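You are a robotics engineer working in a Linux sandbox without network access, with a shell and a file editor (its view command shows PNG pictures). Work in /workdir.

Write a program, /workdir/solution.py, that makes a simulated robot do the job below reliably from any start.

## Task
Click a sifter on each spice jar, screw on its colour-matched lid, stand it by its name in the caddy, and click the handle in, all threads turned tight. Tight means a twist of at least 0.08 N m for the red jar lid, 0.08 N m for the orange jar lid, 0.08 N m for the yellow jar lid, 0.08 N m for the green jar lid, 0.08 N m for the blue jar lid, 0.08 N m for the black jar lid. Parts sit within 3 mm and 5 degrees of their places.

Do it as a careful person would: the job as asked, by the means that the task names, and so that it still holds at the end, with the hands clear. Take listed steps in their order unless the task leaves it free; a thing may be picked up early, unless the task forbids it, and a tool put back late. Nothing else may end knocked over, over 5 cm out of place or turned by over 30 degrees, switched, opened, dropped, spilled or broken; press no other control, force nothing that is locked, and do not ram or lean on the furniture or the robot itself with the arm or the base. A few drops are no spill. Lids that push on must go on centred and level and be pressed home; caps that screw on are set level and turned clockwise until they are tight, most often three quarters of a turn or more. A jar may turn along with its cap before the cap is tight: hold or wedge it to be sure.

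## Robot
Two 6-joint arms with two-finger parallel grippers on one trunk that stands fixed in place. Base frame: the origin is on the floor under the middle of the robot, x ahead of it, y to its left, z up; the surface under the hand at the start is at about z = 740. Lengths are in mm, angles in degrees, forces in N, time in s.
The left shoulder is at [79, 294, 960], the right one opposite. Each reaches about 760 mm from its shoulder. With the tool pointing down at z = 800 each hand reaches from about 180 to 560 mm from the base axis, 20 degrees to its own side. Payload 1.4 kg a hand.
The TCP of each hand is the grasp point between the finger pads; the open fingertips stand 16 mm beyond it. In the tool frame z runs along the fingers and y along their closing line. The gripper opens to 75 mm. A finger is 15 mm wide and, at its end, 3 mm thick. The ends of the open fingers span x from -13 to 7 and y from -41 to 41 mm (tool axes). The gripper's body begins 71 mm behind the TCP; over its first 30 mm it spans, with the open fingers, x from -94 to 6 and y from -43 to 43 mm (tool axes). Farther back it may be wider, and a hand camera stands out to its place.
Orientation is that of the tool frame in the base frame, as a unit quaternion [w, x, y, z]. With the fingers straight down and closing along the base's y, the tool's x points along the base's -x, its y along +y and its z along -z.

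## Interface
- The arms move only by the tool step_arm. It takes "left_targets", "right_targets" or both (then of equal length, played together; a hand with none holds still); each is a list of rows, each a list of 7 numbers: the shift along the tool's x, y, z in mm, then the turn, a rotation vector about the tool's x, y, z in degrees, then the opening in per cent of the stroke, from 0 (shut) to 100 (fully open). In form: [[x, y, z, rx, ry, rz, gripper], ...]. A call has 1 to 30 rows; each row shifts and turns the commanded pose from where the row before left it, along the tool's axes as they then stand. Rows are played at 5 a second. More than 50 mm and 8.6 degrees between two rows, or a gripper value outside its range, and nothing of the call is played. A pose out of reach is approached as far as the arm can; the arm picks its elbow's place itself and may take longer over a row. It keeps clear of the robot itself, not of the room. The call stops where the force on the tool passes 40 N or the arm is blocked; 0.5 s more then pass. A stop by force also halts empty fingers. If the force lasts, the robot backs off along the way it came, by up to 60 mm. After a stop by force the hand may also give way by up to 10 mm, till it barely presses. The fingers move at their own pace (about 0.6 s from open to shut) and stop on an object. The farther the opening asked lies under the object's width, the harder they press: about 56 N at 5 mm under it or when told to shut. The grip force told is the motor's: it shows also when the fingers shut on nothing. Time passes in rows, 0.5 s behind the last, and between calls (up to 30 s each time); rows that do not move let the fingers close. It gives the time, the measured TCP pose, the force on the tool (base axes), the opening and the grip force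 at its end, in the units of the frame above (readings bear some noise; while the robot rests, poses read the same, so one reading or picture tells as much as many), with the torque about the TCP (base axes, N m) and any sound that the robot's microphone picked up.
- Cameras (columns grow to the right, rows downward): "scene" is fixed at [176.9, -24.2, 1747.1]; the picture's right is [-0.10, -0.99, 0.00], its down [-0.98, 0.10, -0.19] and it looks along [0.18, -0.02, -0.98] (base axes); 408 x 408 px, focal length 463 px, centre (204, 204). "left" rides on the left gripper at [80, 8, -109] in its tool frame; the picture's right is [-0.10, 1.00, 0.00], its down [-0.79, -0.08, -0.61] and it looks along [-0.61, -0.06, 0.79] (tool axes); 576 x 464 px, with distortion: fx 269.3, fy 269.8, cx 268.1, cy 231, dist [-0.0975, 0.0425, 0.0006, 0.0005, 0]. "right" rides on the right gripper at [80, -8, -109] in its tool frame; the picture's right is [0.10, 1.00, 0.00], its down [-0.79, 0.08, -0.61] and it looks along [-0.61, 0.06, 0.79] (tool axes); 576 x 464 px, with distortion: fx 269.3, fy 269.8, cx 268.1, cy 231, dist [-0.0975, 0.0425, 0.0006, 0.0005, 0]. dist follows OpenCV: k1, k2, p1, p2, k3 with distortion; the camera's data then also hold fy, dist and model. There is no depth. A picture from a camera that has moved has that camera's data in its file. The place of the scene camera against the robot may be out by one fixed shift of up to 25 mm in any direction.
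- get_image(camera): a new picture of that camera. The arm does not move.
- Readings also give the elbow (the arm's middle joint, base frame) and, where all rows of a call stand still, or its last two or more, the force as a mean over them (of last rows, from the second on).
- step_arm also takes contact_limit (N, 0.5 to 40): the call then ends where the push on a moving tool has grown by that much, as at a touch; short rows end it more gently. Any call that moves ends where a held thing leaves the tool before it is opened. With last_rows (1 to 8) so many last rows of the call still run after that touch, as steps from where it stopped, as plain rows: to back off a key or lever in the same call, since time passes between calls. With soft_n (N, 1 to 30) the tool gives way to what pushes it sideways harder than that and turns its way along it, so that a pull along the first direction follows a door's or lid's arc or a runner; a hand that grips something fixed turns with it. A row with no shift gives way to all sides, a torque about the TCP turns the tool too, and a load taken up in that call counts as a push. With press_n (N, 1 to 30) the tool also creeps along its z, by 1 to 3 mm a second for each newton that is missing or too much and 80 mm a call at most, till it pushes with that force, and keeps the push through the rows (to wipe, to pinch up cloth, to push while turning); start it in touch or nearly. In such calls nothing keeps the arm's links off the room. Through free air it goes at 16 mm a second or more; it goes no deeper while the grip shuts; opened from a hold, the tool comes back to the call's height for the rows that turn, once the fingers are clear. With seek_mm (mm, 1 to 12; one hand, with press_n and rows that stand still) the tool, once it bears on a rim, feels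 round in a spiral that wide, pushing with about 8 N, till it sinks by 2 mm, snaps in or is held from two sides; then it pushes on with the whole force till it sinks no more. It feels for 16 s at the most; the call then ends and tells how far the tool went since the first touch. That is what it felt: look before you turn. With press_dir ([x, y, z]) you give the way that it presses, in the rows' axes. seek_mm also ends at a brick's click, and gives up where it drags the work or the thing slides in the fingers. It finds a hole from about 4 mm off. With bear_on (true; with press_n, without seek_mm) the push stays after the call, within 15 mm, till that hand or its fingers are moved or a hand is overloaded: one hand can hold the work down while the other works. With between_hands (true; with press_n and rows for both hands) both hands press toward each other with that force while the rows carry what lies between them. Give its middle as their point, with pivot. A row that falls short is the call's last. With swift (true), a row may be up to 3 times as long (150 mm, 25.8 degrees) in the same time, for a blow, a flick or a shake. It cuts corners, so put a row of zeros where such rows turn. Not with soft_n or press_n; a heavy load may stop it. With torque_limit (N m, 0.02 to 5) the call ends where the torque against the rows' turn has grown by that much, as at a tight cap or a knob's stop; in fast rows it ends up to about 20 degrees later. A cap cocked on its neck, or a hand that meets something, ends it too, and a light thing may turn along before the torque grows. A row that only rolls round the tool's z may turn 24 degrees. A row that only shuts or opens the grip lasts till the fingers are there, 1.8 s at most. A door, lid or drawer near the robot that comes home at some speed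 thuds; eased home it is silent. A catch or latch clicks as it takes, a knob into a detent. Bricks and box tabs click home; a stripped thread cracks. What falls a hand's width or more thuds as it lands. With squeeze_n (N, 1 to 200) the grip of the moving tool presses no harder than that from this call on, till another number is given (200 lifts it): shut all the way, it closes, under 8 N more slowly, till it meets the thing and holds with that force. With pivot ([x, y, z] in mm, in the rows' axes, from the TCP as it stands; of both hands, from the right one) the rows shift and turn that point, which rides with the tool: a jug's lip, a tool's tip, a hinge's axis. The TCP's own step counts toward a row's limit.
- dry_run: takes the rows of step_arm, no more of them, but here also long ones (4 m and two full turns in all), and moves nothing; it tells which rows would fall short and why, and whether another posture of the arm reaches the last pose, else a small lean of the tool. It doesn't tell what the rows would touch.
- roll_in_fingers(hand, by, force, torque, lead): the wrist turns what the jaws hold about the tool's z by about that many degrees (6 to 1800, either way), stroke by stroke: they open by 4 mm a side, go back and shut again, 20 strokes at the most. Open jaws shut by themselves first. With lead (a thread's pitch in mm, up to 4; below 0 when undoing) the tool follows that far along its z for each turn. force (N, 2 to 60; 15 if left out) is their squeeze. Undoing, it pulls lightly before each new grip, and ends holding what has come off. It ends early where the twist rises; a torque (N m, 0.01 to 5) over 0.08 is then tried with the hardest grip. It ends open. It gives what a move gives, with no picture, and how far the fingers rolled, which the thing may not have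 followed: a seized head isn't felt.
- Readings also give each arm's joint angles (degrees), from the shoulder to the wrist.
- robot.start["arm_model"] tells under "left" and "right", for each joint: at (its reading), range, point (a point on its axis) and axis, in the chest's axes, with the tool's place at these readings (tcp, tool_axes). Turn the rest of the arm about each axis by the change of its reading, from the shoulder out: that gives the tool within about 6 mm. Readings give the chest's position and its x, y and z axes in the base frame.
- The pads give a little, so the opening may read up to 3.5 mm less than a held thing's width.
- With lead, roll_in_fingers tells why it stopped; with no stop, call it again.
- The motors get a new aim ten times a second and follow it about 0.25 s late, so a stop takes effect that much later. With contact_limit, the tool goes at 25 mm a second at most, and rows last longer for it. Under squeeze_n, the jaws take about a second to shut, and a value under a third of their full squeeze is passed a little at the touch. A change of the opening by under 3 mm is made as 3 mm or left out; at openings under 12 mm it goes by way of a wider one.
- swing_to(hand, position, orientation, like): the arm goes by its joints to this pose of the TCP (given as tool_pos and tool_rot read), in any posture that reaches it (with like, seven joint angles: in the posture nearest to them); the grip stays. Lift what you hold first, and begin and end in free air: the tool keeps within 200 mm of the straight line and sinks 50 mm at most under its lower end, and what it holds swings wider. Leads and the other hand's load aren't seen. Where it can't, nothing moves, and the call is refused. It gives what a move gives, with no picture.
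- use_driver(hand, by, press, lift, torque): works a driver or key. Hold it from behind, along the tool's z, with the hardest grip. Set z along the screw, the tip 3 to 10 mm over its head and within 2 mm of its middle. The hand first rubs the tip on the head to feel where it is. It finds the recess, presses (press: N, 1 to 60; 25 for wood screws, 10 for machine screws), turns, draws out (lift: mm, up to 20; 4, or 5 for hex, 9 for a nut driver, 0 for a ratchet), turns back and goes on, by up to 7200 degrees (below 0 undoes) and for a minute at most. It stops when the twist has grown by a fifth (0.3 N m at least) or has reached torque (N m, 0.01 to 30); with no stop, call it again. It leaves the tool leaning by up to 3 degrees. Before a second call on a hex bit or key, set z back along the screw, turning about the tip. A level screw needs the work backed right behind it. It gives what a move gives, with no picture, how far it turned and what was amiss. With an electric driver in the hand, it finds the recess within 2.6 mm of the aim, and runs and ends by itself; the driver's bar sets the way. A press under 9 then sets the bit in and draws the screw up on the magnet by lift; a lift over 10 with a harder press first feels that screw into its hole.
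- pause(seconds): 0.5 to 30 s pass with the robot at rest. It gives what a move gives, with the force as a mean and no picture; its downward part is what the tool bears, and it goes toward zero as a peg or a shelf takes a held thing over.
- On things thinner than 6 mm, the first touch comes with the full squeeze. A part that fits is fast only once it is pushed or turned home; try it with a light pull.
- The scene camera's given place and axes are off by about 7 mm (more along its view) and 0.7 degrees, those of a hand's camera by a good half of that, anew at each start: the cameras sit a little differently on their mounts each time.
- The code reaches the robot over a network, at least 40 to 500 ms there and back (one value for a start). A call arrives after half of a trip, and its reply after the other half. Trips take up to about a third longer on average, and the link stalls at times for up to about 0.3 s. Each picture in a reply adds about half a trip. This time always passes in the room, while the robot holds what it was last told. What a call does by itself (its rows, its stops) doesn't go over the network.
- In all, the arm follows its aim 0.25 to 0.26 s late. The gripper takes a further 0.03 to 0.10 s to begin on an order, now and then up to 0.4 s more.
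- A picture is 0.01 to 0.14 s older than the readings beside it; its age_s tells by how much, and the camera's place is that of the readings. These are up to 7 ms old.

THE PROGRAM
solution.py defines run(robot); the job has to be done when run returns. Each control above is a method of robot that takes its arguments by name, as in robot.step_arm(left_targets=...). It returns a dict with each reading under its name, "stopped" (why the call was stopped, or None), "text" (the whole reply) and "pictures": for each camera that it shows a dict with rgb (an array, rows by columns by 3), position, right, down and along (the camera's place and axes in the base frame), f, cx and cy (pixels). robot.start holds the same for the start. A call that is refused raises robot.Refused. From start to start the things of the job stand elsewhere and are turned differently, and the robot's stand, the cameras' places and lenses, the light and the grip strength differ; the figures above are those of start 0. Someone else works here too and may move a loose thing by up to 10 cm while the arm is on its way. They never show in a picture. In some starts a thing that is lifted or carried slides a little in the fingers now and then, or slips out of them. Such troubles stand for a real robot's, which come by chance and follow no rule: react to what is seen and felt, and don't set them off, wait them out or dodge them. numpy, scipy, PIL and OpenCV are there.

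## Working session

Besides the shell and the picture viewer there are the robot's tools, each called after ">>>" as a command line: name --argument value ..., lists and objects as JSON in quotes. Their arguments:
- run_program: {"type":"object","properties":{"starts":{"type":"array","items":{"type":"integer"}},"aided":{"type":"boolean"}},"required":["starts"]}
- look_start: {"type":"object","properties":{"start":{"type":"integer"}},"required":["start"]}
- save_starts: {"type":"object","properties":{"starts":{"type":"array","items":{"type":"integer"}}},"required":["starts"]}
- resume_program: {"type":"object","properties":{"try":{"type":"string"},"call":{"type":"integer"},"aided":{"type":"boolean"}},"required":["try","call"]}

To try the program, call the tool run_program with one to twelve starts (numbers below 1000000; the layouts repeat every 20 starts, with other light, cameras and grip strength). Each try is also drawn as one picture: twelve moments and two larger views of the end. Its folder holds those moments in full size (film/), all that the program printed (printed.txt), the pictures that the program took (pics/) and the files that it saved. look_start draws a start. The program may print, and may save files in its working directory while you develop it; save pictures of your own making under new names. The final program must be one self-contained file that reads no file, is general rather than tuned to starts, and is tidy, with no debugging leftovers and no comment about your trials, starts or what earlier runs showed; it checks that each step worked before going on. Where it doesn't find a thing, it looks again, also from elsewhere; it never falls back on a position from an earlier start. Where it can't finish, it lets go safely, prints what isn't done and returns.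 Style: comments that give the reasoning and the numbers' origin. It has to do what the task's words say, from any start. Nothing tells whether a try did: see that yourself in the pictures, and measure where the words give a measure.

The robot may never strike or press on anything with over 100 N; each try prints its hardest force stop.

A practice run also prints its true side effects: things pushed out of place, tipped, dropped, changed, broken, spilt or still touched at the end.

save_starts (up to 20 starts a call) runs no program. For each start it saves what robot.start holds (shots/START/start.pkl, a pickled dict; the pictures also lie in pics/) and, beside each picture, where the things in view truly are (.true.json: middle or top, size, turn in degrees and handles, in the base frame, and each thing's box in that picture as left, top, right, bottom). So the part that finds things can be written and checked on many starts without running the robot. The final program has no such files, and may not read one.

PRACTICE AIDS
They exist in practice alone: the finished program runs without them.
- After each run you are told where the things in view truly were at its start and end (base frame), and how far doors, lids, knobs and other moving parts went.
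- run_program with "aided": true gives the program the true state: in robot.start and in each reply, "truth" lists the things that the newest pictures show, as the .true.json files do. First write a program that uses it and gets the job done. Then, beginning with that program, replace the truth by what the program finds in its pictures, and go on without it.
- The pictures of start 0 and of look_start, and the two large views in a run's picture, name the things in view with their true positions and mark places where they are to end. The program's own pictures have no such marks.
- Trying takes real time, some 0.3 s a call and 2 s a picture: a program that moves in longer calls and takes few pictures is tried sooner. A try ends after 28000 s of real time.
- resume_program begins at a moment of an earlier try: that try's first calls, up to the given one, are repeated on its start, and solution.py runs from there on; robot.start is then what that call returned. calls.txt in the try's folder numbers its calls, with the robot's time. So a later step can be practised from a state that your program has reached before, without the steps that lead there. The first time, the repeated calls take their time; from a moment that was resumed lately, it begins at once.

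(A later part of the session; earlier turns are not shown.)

>>> run_program --starts '[200,201,202,204,205,207,208,210,213,214,216,219]' --aided true

```text
start 200: the program ran to its end; ended at 93 s after 31 calls; force stops 0; side effects: none; picture: runs/032_start200/film.png
truly, at the start (base frame, mm): spice caddy middle [507.0, -5.0, 755.0], turned 75.0 degrees; paprika jar middle [531.0, -250.0, 780.0], turned -115.0 degrees; cayenne jar middle [397.0, -362.0, 780.0], turned -12.0 degrees; curry jar middle [343.0, -176.0, 780.0], turned 25.0 degrees; thyme jar middle [531.0, -175.0, 780.0], turned -115.0 degrees; garlic jar middle [438.0, -244.0, 780.0], turned -80.0 degrees; pepper jar middle [593.0, -334.0, 780.0], turned -76.0 degrees; sifter middle [343.0, -101.0, 745.0], turned -4.0 degrees; red jar lid middle [382.0, 246.0, 751.0], turned 167.0 degrees; sifter middle [283.0, -103.0, 745.0], turned -78.0 degrees; orange jar lid middle [492.0, 251.0, 751.0], turned 24.0 degrees; sifter middle [214.0, -76.0, 745.0], turned -71.0 degrees; yellow jar lid middle [312.0, 103.0, 751.0], turned 27.0 degrees; sifter middle [344.0, -38.0, 745.0], turned -86.0 degrees; green jar lid middle [390.0, 163.0, 751.0], turned 0.0 degrees; sifter middle [251.0, 3.0, 745.0], turned -86.0 degrees
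truly, at the end (base frame, mm): spice caddy middle [507.0, -5.0, 755.0], turned 75.0 degrees; paprika jar middle [531.0, -250.0, 780.0], turned -115.0 degrees; cayenne jar middle [397.0, -362.0, 780.0], turned -12.0 degrees; curry jar middle [343.0, -176.0, 780.0], turned 25.0 degrees; thyme jar middle [531.0, -175.0, 780.0], turned -115.0 degrees; garlic jar middle [438.0, -244.0, 780.0], turned -80.0 degrees; pepper jar middle [593.0, -334.0, 780.0], turned -76.0 degrees; orange jar lid middle [492.0, 251.0, 751.0], turned 24.0 degrees; sifter middle [214.0, -76.0, 745.0], turned -71.0 degrees; blue jar lid middle [472.0, 165.0, 751.0], turned -40.0 degrees; caddy handle middle [566.0, 191.0, 816.0], turned -92.0 degrees; handle rest middle [568.0, 191.0, 751.0], turned -92.0 degrees; spice caddy leaflet middle [731.0, 16.0, 873.0], turned -89.0 degrees
3))
                       ~~~~~~~~~^^^^^^^^^^^^^^^^^^^^^^^^^^^^^
    return _nx.concatenate(arrs, 0, dtype=dtype, casting=casting)
           ~~~~~~~~~~~~~~~^^^^^^^^^^^^^^^^^^^^^^^^^^^^^^^^^^^^^^^
ValueError: need at least one array to concatenate

start 201: the program ran to its end; ended at 1971 s after 1002 calls; force stops 0; side effects: none; picture: runs/032_start201/film.png
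truly, at the start (base frame, mm): spice caddy middle [555.0, 46.0, 755.0], turned -24.0 degrees; paprika jar middle [678.0, -122.0, 780.0], turned -86.0 degrees; cayenne jar middle [444.0, -298.0, 780.0], turned 21.0 degrees; curry jar middle [415.0, -134.0, 780.0], turned 52.0 degrees; thyme jar middle [592.0, -132.0, 780.0], turned -116.0 degrees; garlic jar middle [496.0, -174.0, 780.0], turned -97.0 degrees; pepper jar middle [596.0, -268.0, 780.0], turned -66.0 degrees; sifter middle [249.0, -71.0, 745.0], turned -66.0 degrees; red jar lid middle [426.0, 281.0, 751.0], turned 131.0 degrees; sifter middle [261.0, 16.0, 745.0], turned -78.0 degrees; orange jar lid middle [576.0, 262.0, 751.0], turned -99.0 degrees; sifter middle [284.0, 99.0, 745.0], turned -108.0 degrees; yellow jar lid middle [289.0, 178.0, 751.0], turned 50.0 degrees; sifter middle [339.0, -114.0, 745.0], turned -71.0 degrees; green jar lid middle [370.0, 193.0, 751.0], turned -65.0 degrees; sifter middle [348.0, 12.0, 745.0], turned -78.0 degrees
truly, at the end (base frame, mm): spice caddy middle [555.0, 46.0, 755.0], turned -24.0 degrees; paprika jar middle [480.0, 40.0, 788.0], turned -180.0 degrees; cayenne jar middle [539.0, 12.0, 788.0], turned -16.0 degrees; curry jar middle [600.0, -13.0, 788.0], turned 27.0 degrees; thyme jar middle [508.0, 105.0, 788.0], turned -117.0 degrees; garlic jar middle [570.0, 79.0, 788.0], turned -94.0 degrees; pepper jar middle [630.0, 51.0, 788.0], turned 30.0 degrees; red jar lid middle [480.0, 40.0, 821.0], turned -146.0 degrees; orange jar lid middle [539.0, 12.0, 821.0], turned 90.0 degrees; yellow jar lid middle [600.0, -13.0, 821.0], turned 56.0 degrees; green jar lid middle [508.0, 105.0, 821.0], turned -156.0 degrees; blue jar lid middle [570.0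, 79.0, 821.0], turned -168.0 degrees; black jar lid middle [630.0, 51.0, 821.0], turned -1.0 degrees; caddy handle middle [555.0, 45.0, 820.0], turned -24.0 degrees
Setback: practice drop.
Setback: the green jar isn't to be seen in its place.
Setback: the right arm stopped in row 4 (right hand): the arm was blocked.
The job is done.

start 202: the program ran to its end; ended at 1959 s after 951 calls; force stops 0; side effects: none; picture: runs/032_start202/film.png
truly, at the start (base frame, mm): spice caddy middle [496.0, 36.0, 755.0], turned -89.0 degrees; paprika jar middle [646.0, -142.0, 780.0], turned -99.0 degrees; cayenne jar middle [452.0, -288.0, 780.0], turned -131.0 degrees; curry jar middle [488.0, -115.0, 780.0], turned -141.0 degrees; thyme jar middle [642.0, -34.0, 780.0], turned 61.0 degrees; garlic jar middle [347.0, -176.0, 780.0], turned 142.0 degrees; pepper jar middle [488.0, -208.0, 780.0], turned 86.0 degrees; sifter middle [307.0, -85.0, 745.0], turned -93.0 degrees; red jar lid middle [426.0, 286.0, 751.0], turned -88.0 degrees; sifter middle [232.0, -14.0, 745.0], turned -89.0 degrees; orange jar lid middle [538.0, 283.0, 751.0], turned -86.0 degrees; sifter middle [269.0, 91.0, 745.0], turned -86.0 degrees; yellow jar lid middle [272.0, 165.0, 751.0], turned -44.0 degrees; sifter middle [371.0, -46.0, 745.0], turned -51.0 degrees; green jar lid middle [357.0, 213.0, 751.0], turned -23.0 degrees; sifter middle [353.0, 62.0, 745.0], turned -153.0 degrees
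truly, at the end (base frame, mm): spice caddy middle [496.0, 37.0, 755.0], turned -90.0 degrees; paprika jar middle [458.0, 102.0, 788.0], turned -138.0 degrees; cayenne jar middle [459.0, 37.0, 788.0], turned -131.0 degrees; curry jar middle [460.0, -30.0, 788.0], turned -180.0 degrees; thyme jar middle [530.0, 102.0, 788.0], turned 86.0 degrees; garlic jar middle [531.0, 37.0, 788.0], turned 95.0 degrees; pepper jar middle [531.0, -29.0, 788.0], turned -20.0 degrees; red jar lid middle [458.0, 102.0, 821.0], turned 101.0 degrees; orange jar lid middle [459.0, 37.0, 821.0], turned -165.0 degrees; yellow jar lid middle [460.0, -30.0, 821.0], turned -4.0 degrees; green jar lid middle [530.0, 102.0, 821.0], turned -81.0 degrees; blue jar lid middle [531.0, 37.0, 821.0], turned -165.0 degrees; black jar lid middle [531.0, -29.0, 821.0], turned 143.0 degrees; caddy handle middle [496.0, 36.0, 820.0], turned -90.0 degrees
Setback: practice drop.
Setback: the black jar isn't to be seen in its place.
The black jar can't be found.
Setback: the left arm didn't get to where it was sent.
Setback: the right arm stopped in row 6 (right hand): the held thing left the tool.
The job is done.

start 204: the program ran to its end; ended at 1766 s after 924 calls; force stops 0; side effects: none; picture: runs/032_start204/film.png
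truly, at the start (base frame, mm): spice caddy middle [481.0, -60.0, 755.0], turned -90.0 degrees; paprika jar middle [619.0, -290.0, 780.0], turned -129.0 degrees; cayenne jar middle [418.0, -375.0, 780.0], turned 152.0 degrees; curry jar middle [411.0, -237.0, 780.0], turned 83.0 degrees; thyme jar middle [604.0, -160.0, 780.0], turned 164.0 degrees; garlic jar middle [539.0, -315.0, 780.0], turned -120.0 degrees; pepper jar middle [730.0, -357.0, 780.0], turned 152.0 degrees; sifter middle [338.0, -245.0, 745.0], turned -63.0 degrees; red jar lid middle [431.0, 181.0, 751.0], turned -90.0 degrees; sifter middle [256.0, -151.0, 745.0], turned -65.0 degrees; orange jar lid middle [499.0, 172.0, 751.0], turned -165.0 degrees; sifter middle [252.0, 18.0, 745.0], turned -63.0 degrees; yellow jar lid middle [324.0, 96.0, 751.0], turned -80.0 degrees; sifter middle [346.0, -154.0, 745.0], turned -154.0 degrees; green jar lid middle [402.0, 102.0, 751.0], turned -139.0 degrees; sifter middle [326.0, -77.0, 745.0], turned -111.0 degrees
truly, at the end (base frame, mm): spice caddy middle [481.0, -60.0, 755.0], turned -90.0 degrees; paprika jar middle [444.0, 6.0, 788.0], turned -51.0 degrees; cayenne jar middle [444.0, -60.0, 788.0], turned -131.0 degrees; curry jar middle [444.0, -125.0, 788.0], turned 107.0 degrees; thyme jar middle [516.0, 6.0, 788.0], turned -9.0 degrees; garlic jar middle [516.0, -61.0, 788.0], turned 147.0 degrees; pepper jar middle [516.0, -127.0, 788.0], turned -78.0 degrees; red jar lid middle [444.0, 6.0, 821.0], turned -69.0 degrees; orange jar lid middle [444.0, -60.0, 821.0], turned 155.0 degrees; yellow jar lid middle [444.0, -125.0, 821.0], turned -152.0 degrees; green jar lid middle [516.0, 6.0, 821.0], turned -47.0 degrees; blue jar lid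 middle [516.0, -61.0, 821.0], turned 6.0 degrees; black jar lid middle [516.0, -127.0, 821.0], turned -87.0 degrees; caddy handle middle [481.0, -61.0, 820.0], turned -90.0 degrees
Setback: the black jar isn't to be seen in its place.
Setback: practice drop.
Setback: the yellow jar leans under the hand.
Setback: the right arm stopped in row 6 (right hand): the held thing left the tool.
Setback: the black jar doesn't lie in the fingers as it should.
The job is done.

start 205: the program ran to its end; ended at 1736 s after 809 calls; force stops 0; side effects: none; picture: runs/032_start205/film.png
truly, at the start (base frame, mm): spice caddy middle [514.0, -109.0, 755.0], turned -136.0 degrees; paprika jar middle [400.0, -331.0, 780.0], turned -152.0 degrees; cayenne jar middle [236.0, -221.0, 780.0], turned 115.0 degrees; curry jar middle [380.0, -228.0, 780.0], turned 1.0 degrees; thyme jar middle [501.0, -308.0, 780.0], turned -136.0 degrees; garlic jar middle [338.0, -293.0, 780.0], turned 54.0 degrees; pepper jar middle [237.0, -359.0, 780.0], turned -112.0 degrees; sifter middle [308.0, -11.0, 745.0], turned -164.0 degrees; red jar lid middle [645.0, 106.0, 751.0], turned -135.0 degrees; sifter middle [350.0, 36.0, 745.0], turned -135.0 degrees; orange jar lid middle [691.0, 41.0, 751.0], turned -138.0 degrees; sifter middle [392.0, 91.0, 745.0], turned -135.0 degrees; yellow jar lid middle [478.0, 154.0, 751.0], turned 105.0 degrees; sifter middle [328.0, -90.0, 745.0], turned -43.0 degrees; green jar lid middle [551.0, 75.0, 751.0], turned 1.0 degrees; sifter middle [397.0, -28.0, 745.0], turned -110.0 degrees
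truly, at the end (base frame, mm): spice caddy middle [514.0, -109.0, 755.0], turned -136.0 degrees; paprika jar middle [537.0, -37.0, 788.0], turned 65.0 degrees; cayenne jar middle [488.0, -83.0, 788.0], turned 25.0 degrees; curry jar middle [441.0, -128.0, 788.0], turned -121.0 degrees; thyme jar middle [586.0, -89.0, 788.0], turned -141.0 degrees; garlic jar middle [538.0, -134.0, 788.0], turned 23.0 degrees; pepper jar middle [490.0, -180.0, 788.0], turned -127.0 degrees; red jar lid middle [537.0, -37.0, 821.0], turned -54.0 degrees; orange jar lid middle [488.0, -83.0, 821.0], turned 37.0 degrees; yellow jar lid middle [441.0, -128.0, 821.0], turned 29.0 degrees; green jar lid middle [586.0, -89.0, 821.0], turned -60.0 degrees; blue jar lid middle [538.0, -134.0, 821.0], turned 152.0 degrees; black jar lid middle [490.0, -180.0, 821.0], turned -64.0 degrees; caddy handle middle [514.0, -109.0, 820.0], turned -137.0 degrees; casserole lid middle [293.0, -578.0, 769.0], turned -135.0 degrees; red casserole middle [85.0, -722.0, 774.0], turned -135.0 degrees
Setback: practice drop.
The job is done.

start 207: the program ran to its end; ended at 1696 s after 877 calls; force stops 0; side effects: none; picture: runs/032_start207/film.png
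truly, at the start (base frame, mm): spice caddy middle [504.0, -73.0, 755.0], turned 164.0 degrees; paprika jar middle [600.0, -303.0, 780.0], turned -111.0 degrees; cayenne jar middle [410.0, -462.0, 780.0], turned 66.0 degrees; curry jar middle [346.0, -175.0, 780.0], turned -90.0 degrees; thyme jar middle [521.0, -266.0, 780.0], turned -149.0 degrees; garlic jar middle [400.0, -264.0, 780.0], turned -78.0 degrees; pepper jar middle [616.0, -385.0, 780.0], turned -139.0 degrees; sifter middle [316.0, -259.0, 745.0], turned 13.0 degrees; red jar lid middle [359.0, 173.0, 751.0], turned -104.0 degrees; sifter middle [223.0, -191.0, 745.0], turned -95.0 degrees; orange jar lid middle [438.0, 202.0, 751.0], turned -75.0 degrees; sifter middle [195.0, 6.0, 745.0], turned -83.0 degrees; yellow jar lid middle [221.0, 83.0, 751.0], turned -116.0 degrees; sifter middle [237.0, -117.0, 745.0], turned -62.0 degrees; green jar lid middle [370.0, 92.0, 751.0], turned 179.0 degrees; sifter middle [329.0, -111.0, 745.0], turned 134.0 degrees
truly, at the end (base frame, mm): spice caddy middle [504.0, -73.0, 755.0], turned 164.0 degrees; paprika jar middle [576.0, -58.0, 788.0], turned -33.0 degrees; cayenne jar middle [513.0, -40.0, 788.0], turned 83.0 degrees; curry jar middle [450.0, -21.0, 788.0], turned -128.0 degrees; thyme jar middle [556.0, -127.0, 788.0], turned -173.0 degrees; garlic jar middle [493.0, -109.0, 788.0], turned -88.0 degrees; pepper jar middle [432.0, -91.0, 788.0], turned 136.0 degrees; red jar lid middle [576.0, -58.0, 821.0], turned 127.0 degrees; orange jar lid middle [513.0, -40.0, 821.0], turned -156.0 degrees; yellow jar lid middle [450.0, -21.0, 821.0], turned -157.0 degrees; green jar lid middle [556.0, -127.0, 821.0], turned -132.0 degrees; blue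 jar lid middle [493.0, -109.0, 821.0], turned -139.0 degrees; black jar lid middle [432.0, -91.0, 821.0], turned 152.0 degrees; caddy handle middle [504.0, -73.0, 820.0], turned 163.0 degrees
Setback: practice drop.
Setback: the red jar has been moved.
The job is done.

start 208: the program ran to its end; ended at 1687 s after 762 calls; force stops 0; side effects: none; picture: runs/032_start208/film.png
truly, at the start (base frame, mm): spice caddy middle [531.0, -105.0, 755.0], turned -25.0 degrees; paprika jar middle [581.0, -350.0, 780.0], turned -115.0 degrees; cayenne jar middle [429.0, -380.0, 780.0], turned -22.0 degrees; curry jar middle [462.0, -271.0, 780.0], turned -36.0 degrees; thyme jar middle [646.0, -268.0, 780.0], turned -126.0 degrees; garlic jar middle [501.0, -370.0, 780.0], turned -101.0 degrees; pepper jar middle [452.0, -460.0, 780.0], turned -40.0 degrees; sifter middle [313.0, -258.0, 745.0], turned -95.0 degrees; red jar lid middle [438.0, 122.0, 751.0], turned -87.0 degrees; sifter middle [282.0, -150.0, 745.0], turned -85.0 degrees; orange jar lid middle [521.0, 117.0, 751.0], turned -93.0 degrees; sifter middle [254.0, -39.0, 745.0], turned -51.0 degrees; yellow jar lid middle [286.0, 33.0, 751.0], turned -87.0 degrees; sifter middle [367.0, -181.0, 745.0], turned -103.0 degrees; green jar lid middle [428.0, 55.0, 751.0], turned -81.0 degrees; sifter middle [345.0, -116.0, 745.0], turned 60.0 degrees
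truly, at the end (base frame, mm): spice caddy middle [531.0, -105.0, 755.0], turned -25.0 degrees; paprika jar middle [456.0, -111.0, 788.0], turned -18.0 degrees; cayenne jar middle [517.0, -139.0, 788.0], turned 145.0 degrees; curry jar middle [575.0, -165.0, 788.0], turned -83.0 degrees; thyme jar middle [487.0, -44.0, 788.0], turned -136.0 degrees; garlic jar middle [546.0, -73.0, 788.0], turned -127.0 degrees; pepper jar middle [605.0, -100.0, 788.0], turned -27.0 degrees; red jar lid middle [456.0, -111.0, 821.0], turned -101.0 degrees; orange jar lid middle [517.0, -139.0, 821.0], turned -2.0 degrees; yellow jar lid middle [575.0, -165.0, 821.0], turned -172.0 degrees; green jar lid middle [487.0, -44.0, 821.0], turned -43.0 degrees; blue jar lid middle [546.0, -73.0, 821.0], turned -87.0 degrees; black jar lid middle [605.0, -100.0, 821.0], turned 158.0 degrees; caddy handle middle [531.0, -105.0, 820.0], turned 156.0 degrees
Setback: the red jar has been moved.
Setback: practice drop.
Setback: the orange jar has been moved.
The job is done.

start 210: the program ran to its end; ended at 1655 s after 869 calls; force stops 0; side effects: none; picture: runs/032_start210/film.png
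truly, at the start (base frame, mm): spice caddy middle [535.0, -55.0, 755.0], turned -35.0 degrees; paprika jar middle [570.0, -298.0, 780.0], turned 166.0 degrees; cayenne jar middle [336.0, -462.0, 780.0], turned 119.0 degrees; curry jar middle [395.0, -248.0, 780.0], turned -38.0 degrees; thyme jar middle [657.0, -270.0, 780.0], turned 173.0 degrees; garlic jar middle [432.0, -377.0, 780.0], turned 175.0 degrees; pepper jar middle [575.0, -374.0, 780.0], turned -120.0 degrees; sifter middle [331.0, -108.0, 745.0], turned -87.0 degrees; red jar lid middle [410.0, 173.0, 751.0], turned -78.0 degrees; sifter middle [247.0, -62.0, 745.0], turned -85.0 degrees; orange jar lid middle [500.0, 173.0, 751.0], turned -92.0 degrees; sifter middle [255.0, 23.0, 745.0], turned -117.0 degrees; yellow jar lid middle [280.0, 102.0, 751.0], turned -73.0 degrees; sifter middle [252.0, -218.0, 745.0], turned 130.0 degrees; green jar lid middle [431.0, 105.0, 751.0], turned -90.0 degrees; sifter middle [353.0, -35.0, 745.0], turned 139.0 degrees
truly, at the end (base frame, mm): spice caddy middle [535.0, -55.0, 755.0], turned -35.0 degrees; paprika jar middle [460.0, -47.0, 788.0], turned 21.0 degrees; cayenne jar middle [514.0, -83.0, 788.0], turned 109.0 degrees; curry jar middle [569.0, -123.0, 788.0], turned 160.0 degrees; thyme jar middle [501.0, 13.0, 788.0], turned -136.0 degrees; garlic jar middle [554.0, -26.0, 788.0], turned -133.0 degrees; pepper jar middle [608.0, -63.0, 788.0], turned -116.0 degrees; red jar lid middle [460.0, -47.0, 821.0], turned 176.0 degrees; orange jar lid middle [514.0, -83.0, 821.0], turned -133.0 degrees; yellow jar lid middle [569.0, -123.0, 821.0], turned 42.0 degrees; green jar lid middle [501.0, 13.0, 821.0], turned -157.0 degrees; blue jar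 lid middle [554.0, -26.0, 821.0], turned -73.0 degrees; black jar lid middle [608.0, -63.0, 821.0], turned 177.0 degrees; caddy handle middle [536.0, -55.0, 820.0], turned -35.0 degrees
Setback: practice drop.
Setback: the right arm stopped in row 15 (right hand): the held thing left the tool.
The job is done.

start 213: the program ran to its end; ended at 1619 s after 827 calls; force stops 0; side effects: none; picture: runs/032_start213/film.png
truly, at the start (base frame, mm): spice caddy middle [570.0, 3.0, 755.0], turned -97.0 degrees; paprika jar middle [675.0, -233.0, 780.0], turned -104.0 degrees; cayenne jar middle [410.0, -289.0, 780.0], turned 143.0 degrees; curry jar middle [492.0, -160.0, 780.0], turned -26.0 degrees; thyme jar middle [681.0, -157.0, 780.0], turned 128.0 degrees; garlic jar middle [507.0, -285.0, 780.0], turned -118.0 degrees; pepper jar middle [579.0, -270.0, 780.0], turned 82.0 degrees; sifter middle [320.0, -104.0, 745.0], turned -101.0 degrees; red jar lid middle [444.0, 245.0, 751.0], turned -51.0 degrees; sifter middle [325.0, -37.0, 745.0], turned -105.0 degrees; orange jar lid middle [545.0, 220.0, 751.0], turned -88.0 degrees; sifter middle [324.0, 39.0, 745.0], turned -66.0 degrees; yellow jar lid middle [348.0, 138.0, 751.0], turned -139.0 degrees; sifter middle [395.0, -107.0, 745.0], turned 20.0 degrees; green jar lid middle [462.0, 165.0, 751.0], turned -101.0 degrees; sifter middle [416.0, -20.0, 745.0], turned -66.0 degrees
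truly, at the end (base frame, mm): spice caddy middle [570.0, 3.0, 755.0], turned -97.0 degrees; paprika jar middle [543.0, 73.0, 788.0], turned -152.0 degrees; cayenne jar middle [534.0, 8.0, 788.0], turned 149.0 degrees; curry jar middle [526.0, -59.0, 788.0], turned -23.0 degrees; thyme jar middle [613.0, 64.0, 788.0], turned 155.0 degrees; garlic jar middle [606.0, -2.0, 788.0], turned -100.0 degrees; pepper jar middle [597.0, -68.0, 788.0], turned 82.0 degrees; red jar lid middle [543.0, 73.0, 821.0], turned 126.0 degrees; orange jar lid middle [534.0, 8.0, 821.0], turned 160.0 degrees; yellow jar lid middle [526.0, -59.0, 821.0], turned 84.0 degrees; green jar lid middle [613.0, 64.0, 821.0], turned -177.0 degrees; blue jar lid middle [606.0, -2.0, 821.0], turned 117.0 degrees; black jar lid middle [597.0, -68.0, 821.0], turned -65.0 degrees; caddy handle middle [570.0, 2.0, 820.0], turned -97.0 degrees
Setback: practice drop.
Setback: the right arm stopped in row 7 (right hand): the held thing left the tool.
Setback: the right arm stopped in row 11 (right hand): the held thing left the tool.
The job is done.

start 214: the program ran to its end; ended at 2330 s after 980 calls; force stops 0; side effects: none; picture: runs/032_start214/film.png
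truly, at the start (base frame, mm): spice caddy middle [568.0, 38.0, 755.0], turned -5.0 degrees; paprika jar middle [659.0, -173.0, 780.0], turned -100.0 degrees; cayenne jar middle [373.0, -254.0, 780.0], turned 124.0 degrees; curry jar middle [472.0, -126.0, 780.0], turned 32.0 degrees; thyme jar middle [576.0, -129.0, 780.0], turned 93.0 degrees; garlic jar middle [502.0, -211.0, 780.0], turned -146.0 degrees; pepper jar middle [586.0, -292.0, 780.0], turned 90.0 degrees; sifter middle [311.0, -168.0, 745.0], turned -107.0 degrees; red jar lid middle [424.0, 284.0, 751.0], turned -89.0 degrees; sifter middle [280.0, -53.0, 745.0], turned -61.0 degrees; orange jar lid middle [558.0, 251.0, 751.0], turned -79.0 degrees; sifter middle [257.0, 159.0, 745.0], turned -92.0 degrees; yellow jar lid middle [344.0, 192.0, 751.0], turned -61.0 degrees; sifter middle [392.0, -130.0, 745.0], turned -33.0 degrees; green jar lid middle [432.0, 195.0, 751.0], turned -94.0 degrees; sifter middle [350.0, 3.0, 745.0], turned -71.0 degrees
truly, at the end (base frame, mm): spice caddy middle [568.0, 38.0, 755.0], turned -5.0 degrees; paprika jar middle [498.0, 8.0, 788.0], turned -155.0 degrees; cayenne jar middle [565.0, 1.0, 788.0], turned -108.0 degrees; curry jar middle [630.0, -5.0, 788.0], turned 98.0 degrees; thyme jar middle [523.0, 53.0, 792.0], turned 44.0 degrees; garlic jar middle [571.0, 74.0, 788.0], turned -153.0 degrees; pepper jar middle [637.0, 68.0, 788.0], turned 102.0 degrees; red jar lid middle [498.0, 8.0, 821.0], turned 138.0 degrees; orange jar lid middle [565.0, 1.0, 821.0], turned 177.0 degrees; yellow jar lid middle [630.0, -5.0, 821.0], turned 98.0 degrees; green jar lid middle [546.0, 29.0, 792.0], turned -138.0 degrees; blue jar lid middle [571.0, 74.0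, 821.0], turned 3.0 degrees; black jar lid middle [637.0, 68.0, 821.0], turned -145.0 degrees; caddy handle middle [649.0, 215.0, 816.0], turned -92.0 degrees
Setback: practice drop.
Setback: the right arm stopped in row 5 (right hand): the held thing left the tool.
Setback: the right arm stopped in row 7 (right hand): the held thing left the tool.
Setback: the yellow jar isn't to be seen in its place.
Setback: the left arm stopped in row 17 (left hand): the held thing left the tool.
The green jar can't be found.
Not done: the green jar lacks its place in the caddy; the handle isn't clicked in.

start 216: the program ran to its end; ended at 1765 s after 772 calls; force stops 0; side effects: none; picture: runs/032_start216/film.png
truly, at the start (base frame, mm): spice caddy middle [441.0, 75.0, 755.0], turned -91.0 degrees; paprika jar middle [572.0, -149.0, 780.0], turned -98.0 degrees; cayenne jar middle [329.0, -115.0, 780.0], turned 78.0 degrees; curry jar middle [462.0, -81.0, 780.0], turned -66.0 degrees; thyme jar middle [577.0, -33.0, 780.0], turned 172.0 degrees; garlic jar middle [462.0, -152.0, 780.0], turned -92.0 degrees; pepper jar middle [573.0, -236.0, 780.0], turned -171.0 degrees; sifter middle [221.0, -71.0, 745.0], turned -115.0 degrees; red jar lid middle [388.0, 347.0, 751.0], turned -70.0 degrees; sifter middle [221.0, 77.0, 745.0], turned -62.0 degrees; orange jar lid middle [467.0, 331.0, 751.0], turned -82.0 degrees; sifter middle [229.0, 164.0, 745.0], turned -82.0 degrees; yellow jar lid middle [251.0, 238.0, 751.0], turned 56.0 degrees; sifter middle [307.0, 13.0, 745.0], turned 5.0 degrees; green jar lid middle [343.0, 240.0, 751.0], turned -104.0 degrees; sifter middle [319.0, 71.0, 745.0], turned 77.0 degrees
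truly, at the end (base frame, mm): spice caddy middle [441.0, 75.0, 755.0], turned -91.0 degrees; paprika jar middle [405.0, 140.0, 788.0], turned -102.0 degrees; cayenne jar middle [218.0, -144.0, 762.0], turned -102.0 degrees; curry jar middle [404.0, 9.0, 788.0], turned 107.0 degrees; thyme jar middle [478.0, 140.0, 788.0], turned 119.0 degrees; garlic jar middle [476.0, 73.0, 788.0], turned -109.0 degrees; pepper jar middle [475.0, 8.0, 788.0], turned -150.0 degrees; red jar lid middle [405.0, 140.0, 821.0], turned -90.0 degrees; orange jar lid middle [186.0, -136.0, 763.0], turned -103.0 degrees; yellow jar lid middle [404.0, 9.0, 821.0], turned 27.0 degrees; green jar lid middle [478.0, 140.0, 821.0], turned 156.0 degrees; blue jar lid middle [476.0, 73.0, 821.0], turned 85.0 degrees; black jar lid middle [475.0, 8.0, 821.0], turned -35.0 degrees; caddy handle middle [551.0, 255.0, 816.0], turned -104.0 degrees
Setback: practice drop.
Setback: the orange jar has been moved.
Setback: the right arm stopped in row 8 (right hand): the held thing left the tool.
Not done: the orange jar lacks its place in the caddy; the handle isn't clicked in.

start 219: the program ran to its end; ended at 1625 s after 829 calls; force stops 1, the hardest at 40 N; side effects: none; picture: runs/032_start219/film.png
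truly, at the start (base frame, mm): spice caddy middle [512.0, -68.0, 755.0], turned -93.0 degrees; paprika jar middle [601.0, -305.0, 780.0], turned -117.0 degrees; cayenne jar middle [423.0, -378.0, 780.0], turned -145.0 degrees; curry jar middle [437.0, -247.0, 780.0], turned -87.0 degrees; thyme jar middle [543.0, -226.0, 780.0], turned -113.0 degrees; garlic jar middle [503.0, -344.0, 780.0], turned -88.0 degrees; pepper jar middle [703.0, -386.0, 780.0], turned 134.0 degrees; sifter middle [264.0, -181.0, 745.0], turned -51.0 degrees; red jar lid middle [421.0, 183.0, 751.0], turned -87.0 degrees; sifter middle [290.0, -68.0, 745.0], turned -76.0 degrees; orange jar lid middle [528.0, 169.0, 751.0], turned 105.0 degrees; sifter middle [262.0, -2.0, 745.0], turned -22.0 degrees; yellow jar lid middle [303.0, 112.0, 751.0], turned 75.0 degrees; sifter middle [373.0, -188.0, 745.0], turned 7.0 degrees; green jar lid middle [430.0, 104.0, 751.0], turned -106.0 degrees; sifter middle [362.0, -87.0, 745.0], turned -29.0 degrees
truly, at the end (base frame, mm): spice caddy middle [512.0, -68.0, 755.0], turned -93.0 degrees; paprika jar middle [478.0, 0.0, 788.0], turned -110.0 degrees; cayenne jar middle [475.0, -67.0, 788.0], turned -110.0 degrees; curry jar middle [472.0, -131.0, 788.0], turned -13.0 degrees; thyme jar middle [551.0, -4.0, 788.0], turned -26.0 degrees; garlic jar middle [547.0, -71.0, 788.0], turned -58.0 degrees; pepper jar middle [543.0, -136.0, 788.0], turned 145.0 degrees; red jar lid middle [478.0, 0.0, 821.0], turned -157.0 degrees; orange jar lid middle [475.0, -67.0, 821.0], turned 6.0 degrees; yellow jar lid middle [472.0, -131.0, 821.0], turned 28.0 degrees; green jar lid middle [551.0, -4.0, 821.0], turned -70.0 degrees; blue jar lid middle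 [547.0, -71.0, 821.0], turned 111.0 degrees; black jar lid middle [543.0, -136.0, 821.0], turned -165.0 degrees; caddy handle middle [512.0, -68.0, 820.0], turned -93.0 degrees
Setback: practice drop.
Setback: the black jar isn't to be seen in its place.
Setback: the right arm stopped in row 2 (right hand): the force on the tool passed its limit at 40 N (the readings are from after the stop).
The job is done.
```

```bash
cd /workdir; tail -42 runs/032_start200/log.txt | cut -c1-150 | grep -v "^ *[~^]*$"; for d in runs/032_*; do grep -h "LANDED" $d/log.txt | sed "s/^/$(echo $d | cut -c15-) /; s/array//; s/\.0//g" ; done | awk '{print}' | cut -c1-130 | grep -v "upright" ; grep -h LANDED runs/032_*/log.txt | grep -c upright
```

```text
  File "/tmp/sol_11620.py", line 2272, in find_missed
    self.look(arm)
  File "/tmp/sol_11620.py", line 1394, in look
    self.study(survey)
  File "/workdir/trial.py", line 40, in st
    t0=time.process_time(); r=study(s,survey); R.k=R.pics
  File "/tmp/sol_11620.py", line 1457, in study
    self.find(survey, wanted)
  File "/tmp/sol_11620.py", line 1518, in find
    if any(self.confirm(survey, thing, pose, fallen, least) for pose in poses):
  File "/tmp/sol_11620.py", line 1518, in <genexpr>
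    if any(self.confirm(survey, thing, pose, fallen, least) for pose in poses):
  File "/tmp/sol_11620.py", line 1531, in confirm
    check = Survey(belief, survey.view, lambda values: camera, [], self.known).run([thing])
  File "/tmp/sol_11620.py", line 1051, in run
    self.align(things, prior, most)
  File "/tmp/sol_11620.py", line 1005, in align
    for trace in self.traces(things):
  File "/tmp/sol_11620.py", line 955, in traces
    traces = [Trace(self.view, thing, self.things) for thing in things]
  File "/tmp/sol_11620.py", line 896, in __init__
    local, out, way = (np.vstack([part[i] for part in parts]) for i in range(3))
  File "/tmp/sol_11620.py", line 896, in <genexpr>
    local, out, way = (np.vstack([part[i] for part in parts]) for i in range(3))
    return _nx.concatenate(arrs, 0, dtype=dtype, casting=casting)
ValueError: need at least one array to concatenate
[31|93] END
201 [120|267] LANDED red jar ('fallen', ([ 618., -137.,  740.]), 0) truth ([611, -140, 763], 90)
201 [667|1324] LANDED black jar ('fallen', ([ 610., -204.,  740.]), 0) truth ([602, -206, 763], 89)
201 [696|1382] LANDED black jar ('fallen', ([ 224., -372.,  740.]), 0) truth ([217, -373, 762], 90)
201 [709|1410] LANDED black jar ('fallen', ([ 393., -425.,  740.]), 0) truth ([385, -427, 763], 89)
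201 [739|1467] LANDED black jar ('fallen', ([ 242., -386.,  740.]), 0) truth ([235, -387, 762], 90)
201 [753|1496] LANDED black jar ('fallen', ([ 371., -415.,  740.]), 0) truth ([363, -416, 763], 90)
201 [780|1549] LANDED black jar ('fallen', ([ 301., -326.,  740.]), 0) truth ([294, -327, 763], 90)
201 [807|1605] LANDED black jar ('fallen', ([374., -48., 740.]), 0) truth ([366, -50, 763], 89)
202 [64|144] LANDED green jar ('fallen', ([ 654., -151.,  740.]), 0) truth ([662, -148, 763], 90)
202 [599|1198] LANDED black jar lost truth ([447, -156, 785], 28)
202 [675|1435] LANDED black jar lost truth ([448, -177, 780], 0)
202 [710|1508] LANDED black jar ('fallen', ([ 459., -198.,  740.]), 0) truth ([469, -196, 763], 90)
202 [724|1542] LANDED black jar ('fallen', ([ 385., -192.,  740.]), 0) truth ([395, -190, 763], 89)
202 [755|1609] LANDED black jar ('fallen', ([ 302., -289.,  740.]), 0) truth ([314, -288, 763], 89)
202 [782|1665] LANDED black jar ('fallen', ([ 373., -218.,  740.]), 0) truth ([384, -216, 763], 89)
204 [694|1356] LANDED black jar ('fallen', ([ 245., -582.,  740.]), 0) truth ([256, -586, 763], 90)
204 [740|1441] LANDED black jar ('fallen', ([ 306., -579.,  740.]), 0) truth ([316, -583, 763], 90)
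204 [774|1500] LANDED black jar ('fallen', ([ 418., -634.,  740.]), 0) truth ([429, -638, 762], 89)
205 [604|1311] LANDED green jar ('fallen', ([ 441., -263.,  740.]), 0) truth ([445, -265, 762], 89)
205 [617|1343] LANDED green jar ('fallen', ([384., -11., 740.]), 0) truth ([388, -13, 762], 89)
207 [681|1342] LANDED red jar ('fallen', ([ 315., -287.,  740.]), 0) truth ([305, -286, 762], 90)
208 [600|1349] LANDED orange jar ('fallen', ([ 386., -264.,  740.]), 0) truth ([384, -265, 763], 90)
210 [660|1269] LANDED blue jar ('fallen', ([ 378., -400.,  740.]), 0) truth ([375, -402, 763], 89)
210 [673|1294] LANDED blue jar ('fallen', ([ 369., -603.,  740.]), 0) truth ([366, -605, 762], 89)
210 [688|1325] LANDED blue jar ('fallen', ([ 371., -597.,  740.]), 0) truth ([368, -599, 762], 90)
213 [62|137] LANDED red jar ('fallen', ([ 654., -292.,  740.]), 0) truth ([653, -289, 763], 90)
213 [693|1368] LANDED black jar ('fallen', ([ 421., -391.,  740.]), 0) truth ([419, -391, 762], 89)
214 [742|1734] LANDED yellow jar ('fallen', ([ 610., -142.,  740.]), 0) truth ([599, -143, 762], 90)
214 [756|1769] LANDED yellow jar ('fallen', ([ 618., -142.,  740.]), 0) truth ([607, -144, 762], 90)
214 [921|2143] LANDED green jar lost truth ([523, 53, 792], 89)
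216 [748|1711] LANDED orange jar ('fallen', ([ 218., -146.,  740.]), 0) truth ([218, -144, 762], 89)
219 [602|1191] LANDED green jar ('fallen', ([ 301., -274.,  740.]), 0) truth ([294, -269, 762], 90)
219 [615|1218] LANDED green jar ('fallen', ([ 362., -302.,  740.]), 0) truth ([354, -297, 763], 90)
74
```

```bash
cd /workdir; sed -n 17,26p runs/032_start200/log.txt | cut -c1-200; br(){ awk -v a=$2 -v b=$3 -F'[][|]' '$2>=a && $2<=b' runs/032_start$1/log.txt | grep -E "PRACTICE|LANDED|PRINT|lay_anew|shift|stand_in_well|unload|comb|clasped" | sed 's/array//; s/\.0//g; s/  */ /g' | cut -c1-${4:-110}; }; echo 201; br 201 650 830; echo 202; br 202 585 800
```

```text
[31|93] Traceback (most recent call last):
  File "/workdir/trial.py", line 89, in run
    if mode: mode(S,R,int(os.getcwd().split('start')[-1].split('_')[0]))
             ~~~~^^^^^^^^^^^^^^^^^^^^^^^^^^^^^^^^^^^^^^^^^^^^^^^^^^^^^^^
  File "/workdir/x2.py", line 45, in drops
    S.run(R)
    ~~~~~^^^
  File "/tmp/sol_11620.py", line 2460, in run
    Job(robot).work()
    ~~~~~~~~~~~~~~~^^
201
[656|1304] stand_in_well black jar R 50 15.2 31.5
[661|1311] clasped w=44.7 local [54.9 0. 56.1]
[661|1311] PRACTICE drop black jar row 5
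[663|1316] PRINT Setback: practice drop.
[667|1324] LANDED black jar ('fallen', ([ 610., -204., 740.]), 0) truth ([602, -206, 763], 89)
[667|1324] shift black jar [ 288. -384. 740.] 
[674|1339] clasped w=45 local [-48.4 0. 64.2]
[683|1358] stand_in_well black jar R 50 -70.1 31.5
[690|1371] clasped w=44.5 local [56.3 -0. 56.8]
[690|1371] PRACTICE drop black jar row 7
[692|1376] PRINT Setback: practice drop.
[696|1382] LANDED black jar ('fallen', ([ 224., -372., 740.]), 0) truth ([217, -373, 762], 90)
[696|1382] lay_anew black jar R -110 164 [ 368.1 -448.1 770.4]
[703|1394] clasped w=44.2 local [-70. 0. -17.9]
[709|1410] LANDED black jar ('fallen', ([ 393., -425., 740.]), 0) truth ([385, -427, 763], 89)
[709|1410] shift black jar [ 288. -384. 740.] 
[717|1425] clasped w=44.7 local [-47.5 -0. 64.9]
[726|1443] stand_in_well black jar R 50 -70 31.5
[733|1456] clasped w=45 local [55.7 -0. 55.7]
[733|1456] PRACTICE drop black jar row 10
[735|1461] PRINT Setback: practice drop.
[739|1467] LANDED black jar ('fallen', ([ 242., -386., 740.]), 0) truth ([235, -387, 762], 90)
[739|1467] lay_anew black jar R -100 180 [ 344. -438.7 770.2]
[747|1481] clasped w=43.9 local [-73.4 0. -4.8]
[753|1496] LANDED black jar ('fallen', ([ 371., -415., 740.]), 0) truth ([363, -416, 763], 90)
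[753|1496] shift black jar [ 288. -384. 740.] 
[760|1510] clasped w=44.2 local [-49.2 -0. 64. ]
[769|1527] stand_in_well black jar R 50 -70.3 31.5
[774|1538] clasped w=44.7 local [55.4 -0. 55.8]
[774|1538] PRACTICE drop black jar row 9
[776|1543] PRINT Setback: practice drop.
[780|1549] LANDED black jar ('fallen', ([ 301., -326., 740.]), 0) truth ([294, -327, 763], 90)
[780|1549] shift green jar [ 396. -372. 740.] 
[785|1559] clasped w=45 local [-1.3 0. 80.7]
[793|1571] lay_anew black jar R -100 172 [342.3 -63.8 770.5]
[800|1585] clasped w=44.2 local [-73.6 0. -5.2]
[807|1605] LANDED black jar ('fallen', ([374., -48., 740.]), 0) truth ([366, -50, 763], 89)
[807|1605] shift black jar [ 276. -348. 740.] 
[814|1618] clasped w=44.7 local [-54.3 -0. 60.2]
[823|1636] stand_in_well black jar L 50 -71.5 -23.1
202
[585|1156] PRINT Setback: the black jar isn't to be seen in its place.
[587|1161] LANDED black jar ('upright', ([ 438., -140., 740.]), 0) truth ([447, -156, 785], 28)
[587|1161] stand_in_well black jar L 50 10.7 -35.6
[590|1169] PRINT Setback: the black jar isn't to be seen in its place.
[599|1198] PRINT The black jar can't be found.
[599|1198] LANDED black jar lost truth ([447, -156, 785], 28)
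[599|1198] comb_table
[617|1261] comb_table
[637|1327] comb_table
[653|1384] stand_in_well blue jar L 35 -54.7 -29.8
[656|1393] PRINT Setback: the left arm didn't get to where it was sent.
[656|1393] stand_in_well blue jar R 35 21.9 35.8
[665|1415] clasped w=44.6 local [40.1 -0. 68.9]
[665|1415] PRACTICE drop blue jar row 6
[667|1420] PRINT Setback: practice drop.
[675|1435] PRINT The black jar can't be found.
[675|1435] LANDED blue jar ('upright', ([ 391., -167., 740.]), 0) truth ([401, -166, 780], 0)
[675|1435] LANDED black jar lost truth ([448, -177, 780], 0)
[675|1435] stand_in_well blue jar L 40 -14.7 -29.8
[682|1455] clasped w=44.6 local [46.6 -0. 63.8]
[696|1477] stand_in_well black jar R 28 37.8 70.1
[704|1494] clasped w=44.9 local [32.5 0. 73.2]
[704|1494] PRACTICE drop black jar row 10
[706|1500] PRINT Setback: practice drop.
[710|1508] LANDED black jar ('fallen', ([ 459., -198., 740.]), 0) truth ([469, -196, 763], 90)
[710|1508] lay_anew black jar R -80 196 [ 353. -172.9 770.1]
[717|1523] clasped w=44.2 local [-75.2 0. 20.5]
[724|1542] LANDED black jar ('fallen', ([ 385., -192., 740.]), 0) truth ([395, -190, 763], 89)
[724|1542] shift black jar [ 288. -228. 740.] 
[732|1556] clasped w=44.9 local [-47.4 0. 64.2]
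[741|1573] stand_in_well black jar L 35 -66.7 -65.6
[748|1593] clasped w=44.9 local [41.7 -0. 68.7]
[748|1593] PRACTICE drop black jar row 10
[750|1599] PRINT Setback: practice drop.
[755|1609] LANDED black jar ('fallen', ([ 302., -289., 740.]), 0) truth ([314, -288, 763], 89)
[755|1609] shift green jar [ 312. -408. 740.] 
[760|1617] clasped w=44.9 local [-1.3 0. 81.6]
[768|1628] lay_anew black jar R -90 164 [ 352.6 -186.8 770.2]
[775|1644] clasped w=43.9 local [-75.2 0. 8.4]
[782|1665] LANDED black jar ('fallen', ([ 373., -218., 740.]), 0) truth ([384, -216, 763], 89)
[782|1665] shift black jar [ 300. -288. 740.] 
[788|1678] clasped w=44.9 local [-48.8 0. 65. ]
[797|1695] stand_in_well black jar R 28 52.7 70.1
```

```bash
cd /workdir; sed -n 12,16p runs/032_start200/log.txt | cut -c1-220; pk(){ awk -v a=$2 -v b=$3 -F'[][|]' '$2>=a && $2<=b' runs/032_start$1/log.txt | grep -E " pic |PRINT|PRACT" | sed 's/dhand \[[^]]*\]//; s/  */ /g' | cut -c1-120; }; pk 202 575 599;  pk 214 905 921; pk 216 738 750; ls runs/032_start202/state | sort -n | tr '\n' ' ' | cut -c80-200;  ls runs/032_start214/state | sort -n | tail -7| tr '\n' ' '; ls runs/032_start216/state | sort -n | tail -4| tr '\n' ' '
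```

```text
[22|60]   pic 10 right n=9 sup=1.00 dhand [-0.  -0.4 -0.4] cpu 0.1
[24|66]   pic 11 right n=11 sup=1.00 dhand [ 0.1  0.5 -0.2] MOVED black jar[-1.8  3.7 -0. ] MISSED stand cpu 0.4
[24|66] overview
[26|72]   pic 12 scene n=19 sup=0.12 MISSED green lid,sifter,sifter,stand,black lid,red lid,black jar,yellow jar,blue lid,yellow lid,orange jar,sifter,sifter,caddy cpu 2.5
[28|80]   pic 13 right n=7 sup=0.98 dhand [-0.2  0.1 -0.8] MISSED sifter,black lid,stand,black jar,yellow jar,orange jar,sifter,sifter cpu 3.9
[576|1128] pic 115 left n=5 sup=0.87 cpu 0.0
[576|1128] PRINT Setback: the black jar isn't to be seen in its place.
[579|1136] pic 116 scene n=9 sup=0.76 cpu 0.0
[581|1142] pic 117 right n=4 sup=0.81 MISSED black jar cpu 2.9
[581|1142] PRINT Setback: the black jar isn't to be seen in its place.
[583|1151] pic 118 scene n=9 sup=0.77 cpu 0.0
[585|1156] pic 119 right n=3 sup=0.93 cpu 0.0
[585|1156] PRINT Setback: the black jar isn't to be seen in its place.
[587|1161] pic 120 scene n=9 sup=0.79 cpu 0.0
[590|1169] pic 121 left n=6 sup=0.86 MISSED black jar cpu 0.7
[590|1169] PRINT Setback: the black jar isn't to be seen in its place.
[593|1178] pic 122 scene n=9 sup=0.71 MISSED black jar cpu 1.6
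[595|1184] pic 123 right n=5 sup=0.92 MISSED black jar cpu 2.2
[597|1190] pic 124 right n=4 sup=0.88 MISSED black jar cpu 2.5
[599|1198] pic 125 right n=6 sup=0.91 MISSED black jar cpu 2.6
[599|1198] PRINT The black jar can't be found.
[911|2116] PRINT Setback: the left arm stopped in row 17 (left hand): the held thing left the tool.
[915|2125] pic 188 scene n=8 sup=0.76 MISSED green jar cpu 0.4
[917|2130] pic 189 left n=5 sup=0.90 MISSED green jar cpu 0.4
[919|2135] pic 190 left n=5 sup=0.64 MISSED green jar cpu 0.4
[921|2143] pic 191 left n=5 sup=0.74 MISSED green jar cpu 0.4
[921|2143] PRINT The green jar can't be found.
[739|1693] pic 160 right n=3 sup=0.96 cpu 0.0
[744|1703] PRINT Setback: the right arm stopped in row 8 (right hand): the held thing left the tool.
[748|1711] pic 161 scene n=9 sup=0.75 MOVED orange jar[-72.8 -9.3 -0. ] FALLEN orange jar 0.92@168 cpu 0.5
[750|1717] pic 162 right n=3 sup=0.97 FALLEN orange jar -1.00@168 cpu 0.0
l 206.pkl 250.pkl 268.pkl 283.pkl 297.pkl 312.pkl 327.pkl 372.pkl 412.pkl 455.pkl 513.pkl 554.pkl 565.pkl 569.pkl 573.pkl
881.pkl 901.pkl 921.pkl 940.pkl 960.pkl 978.pkl 980.pkl 737.pkl 748.pkl 770.pkl 772.pkl 
```

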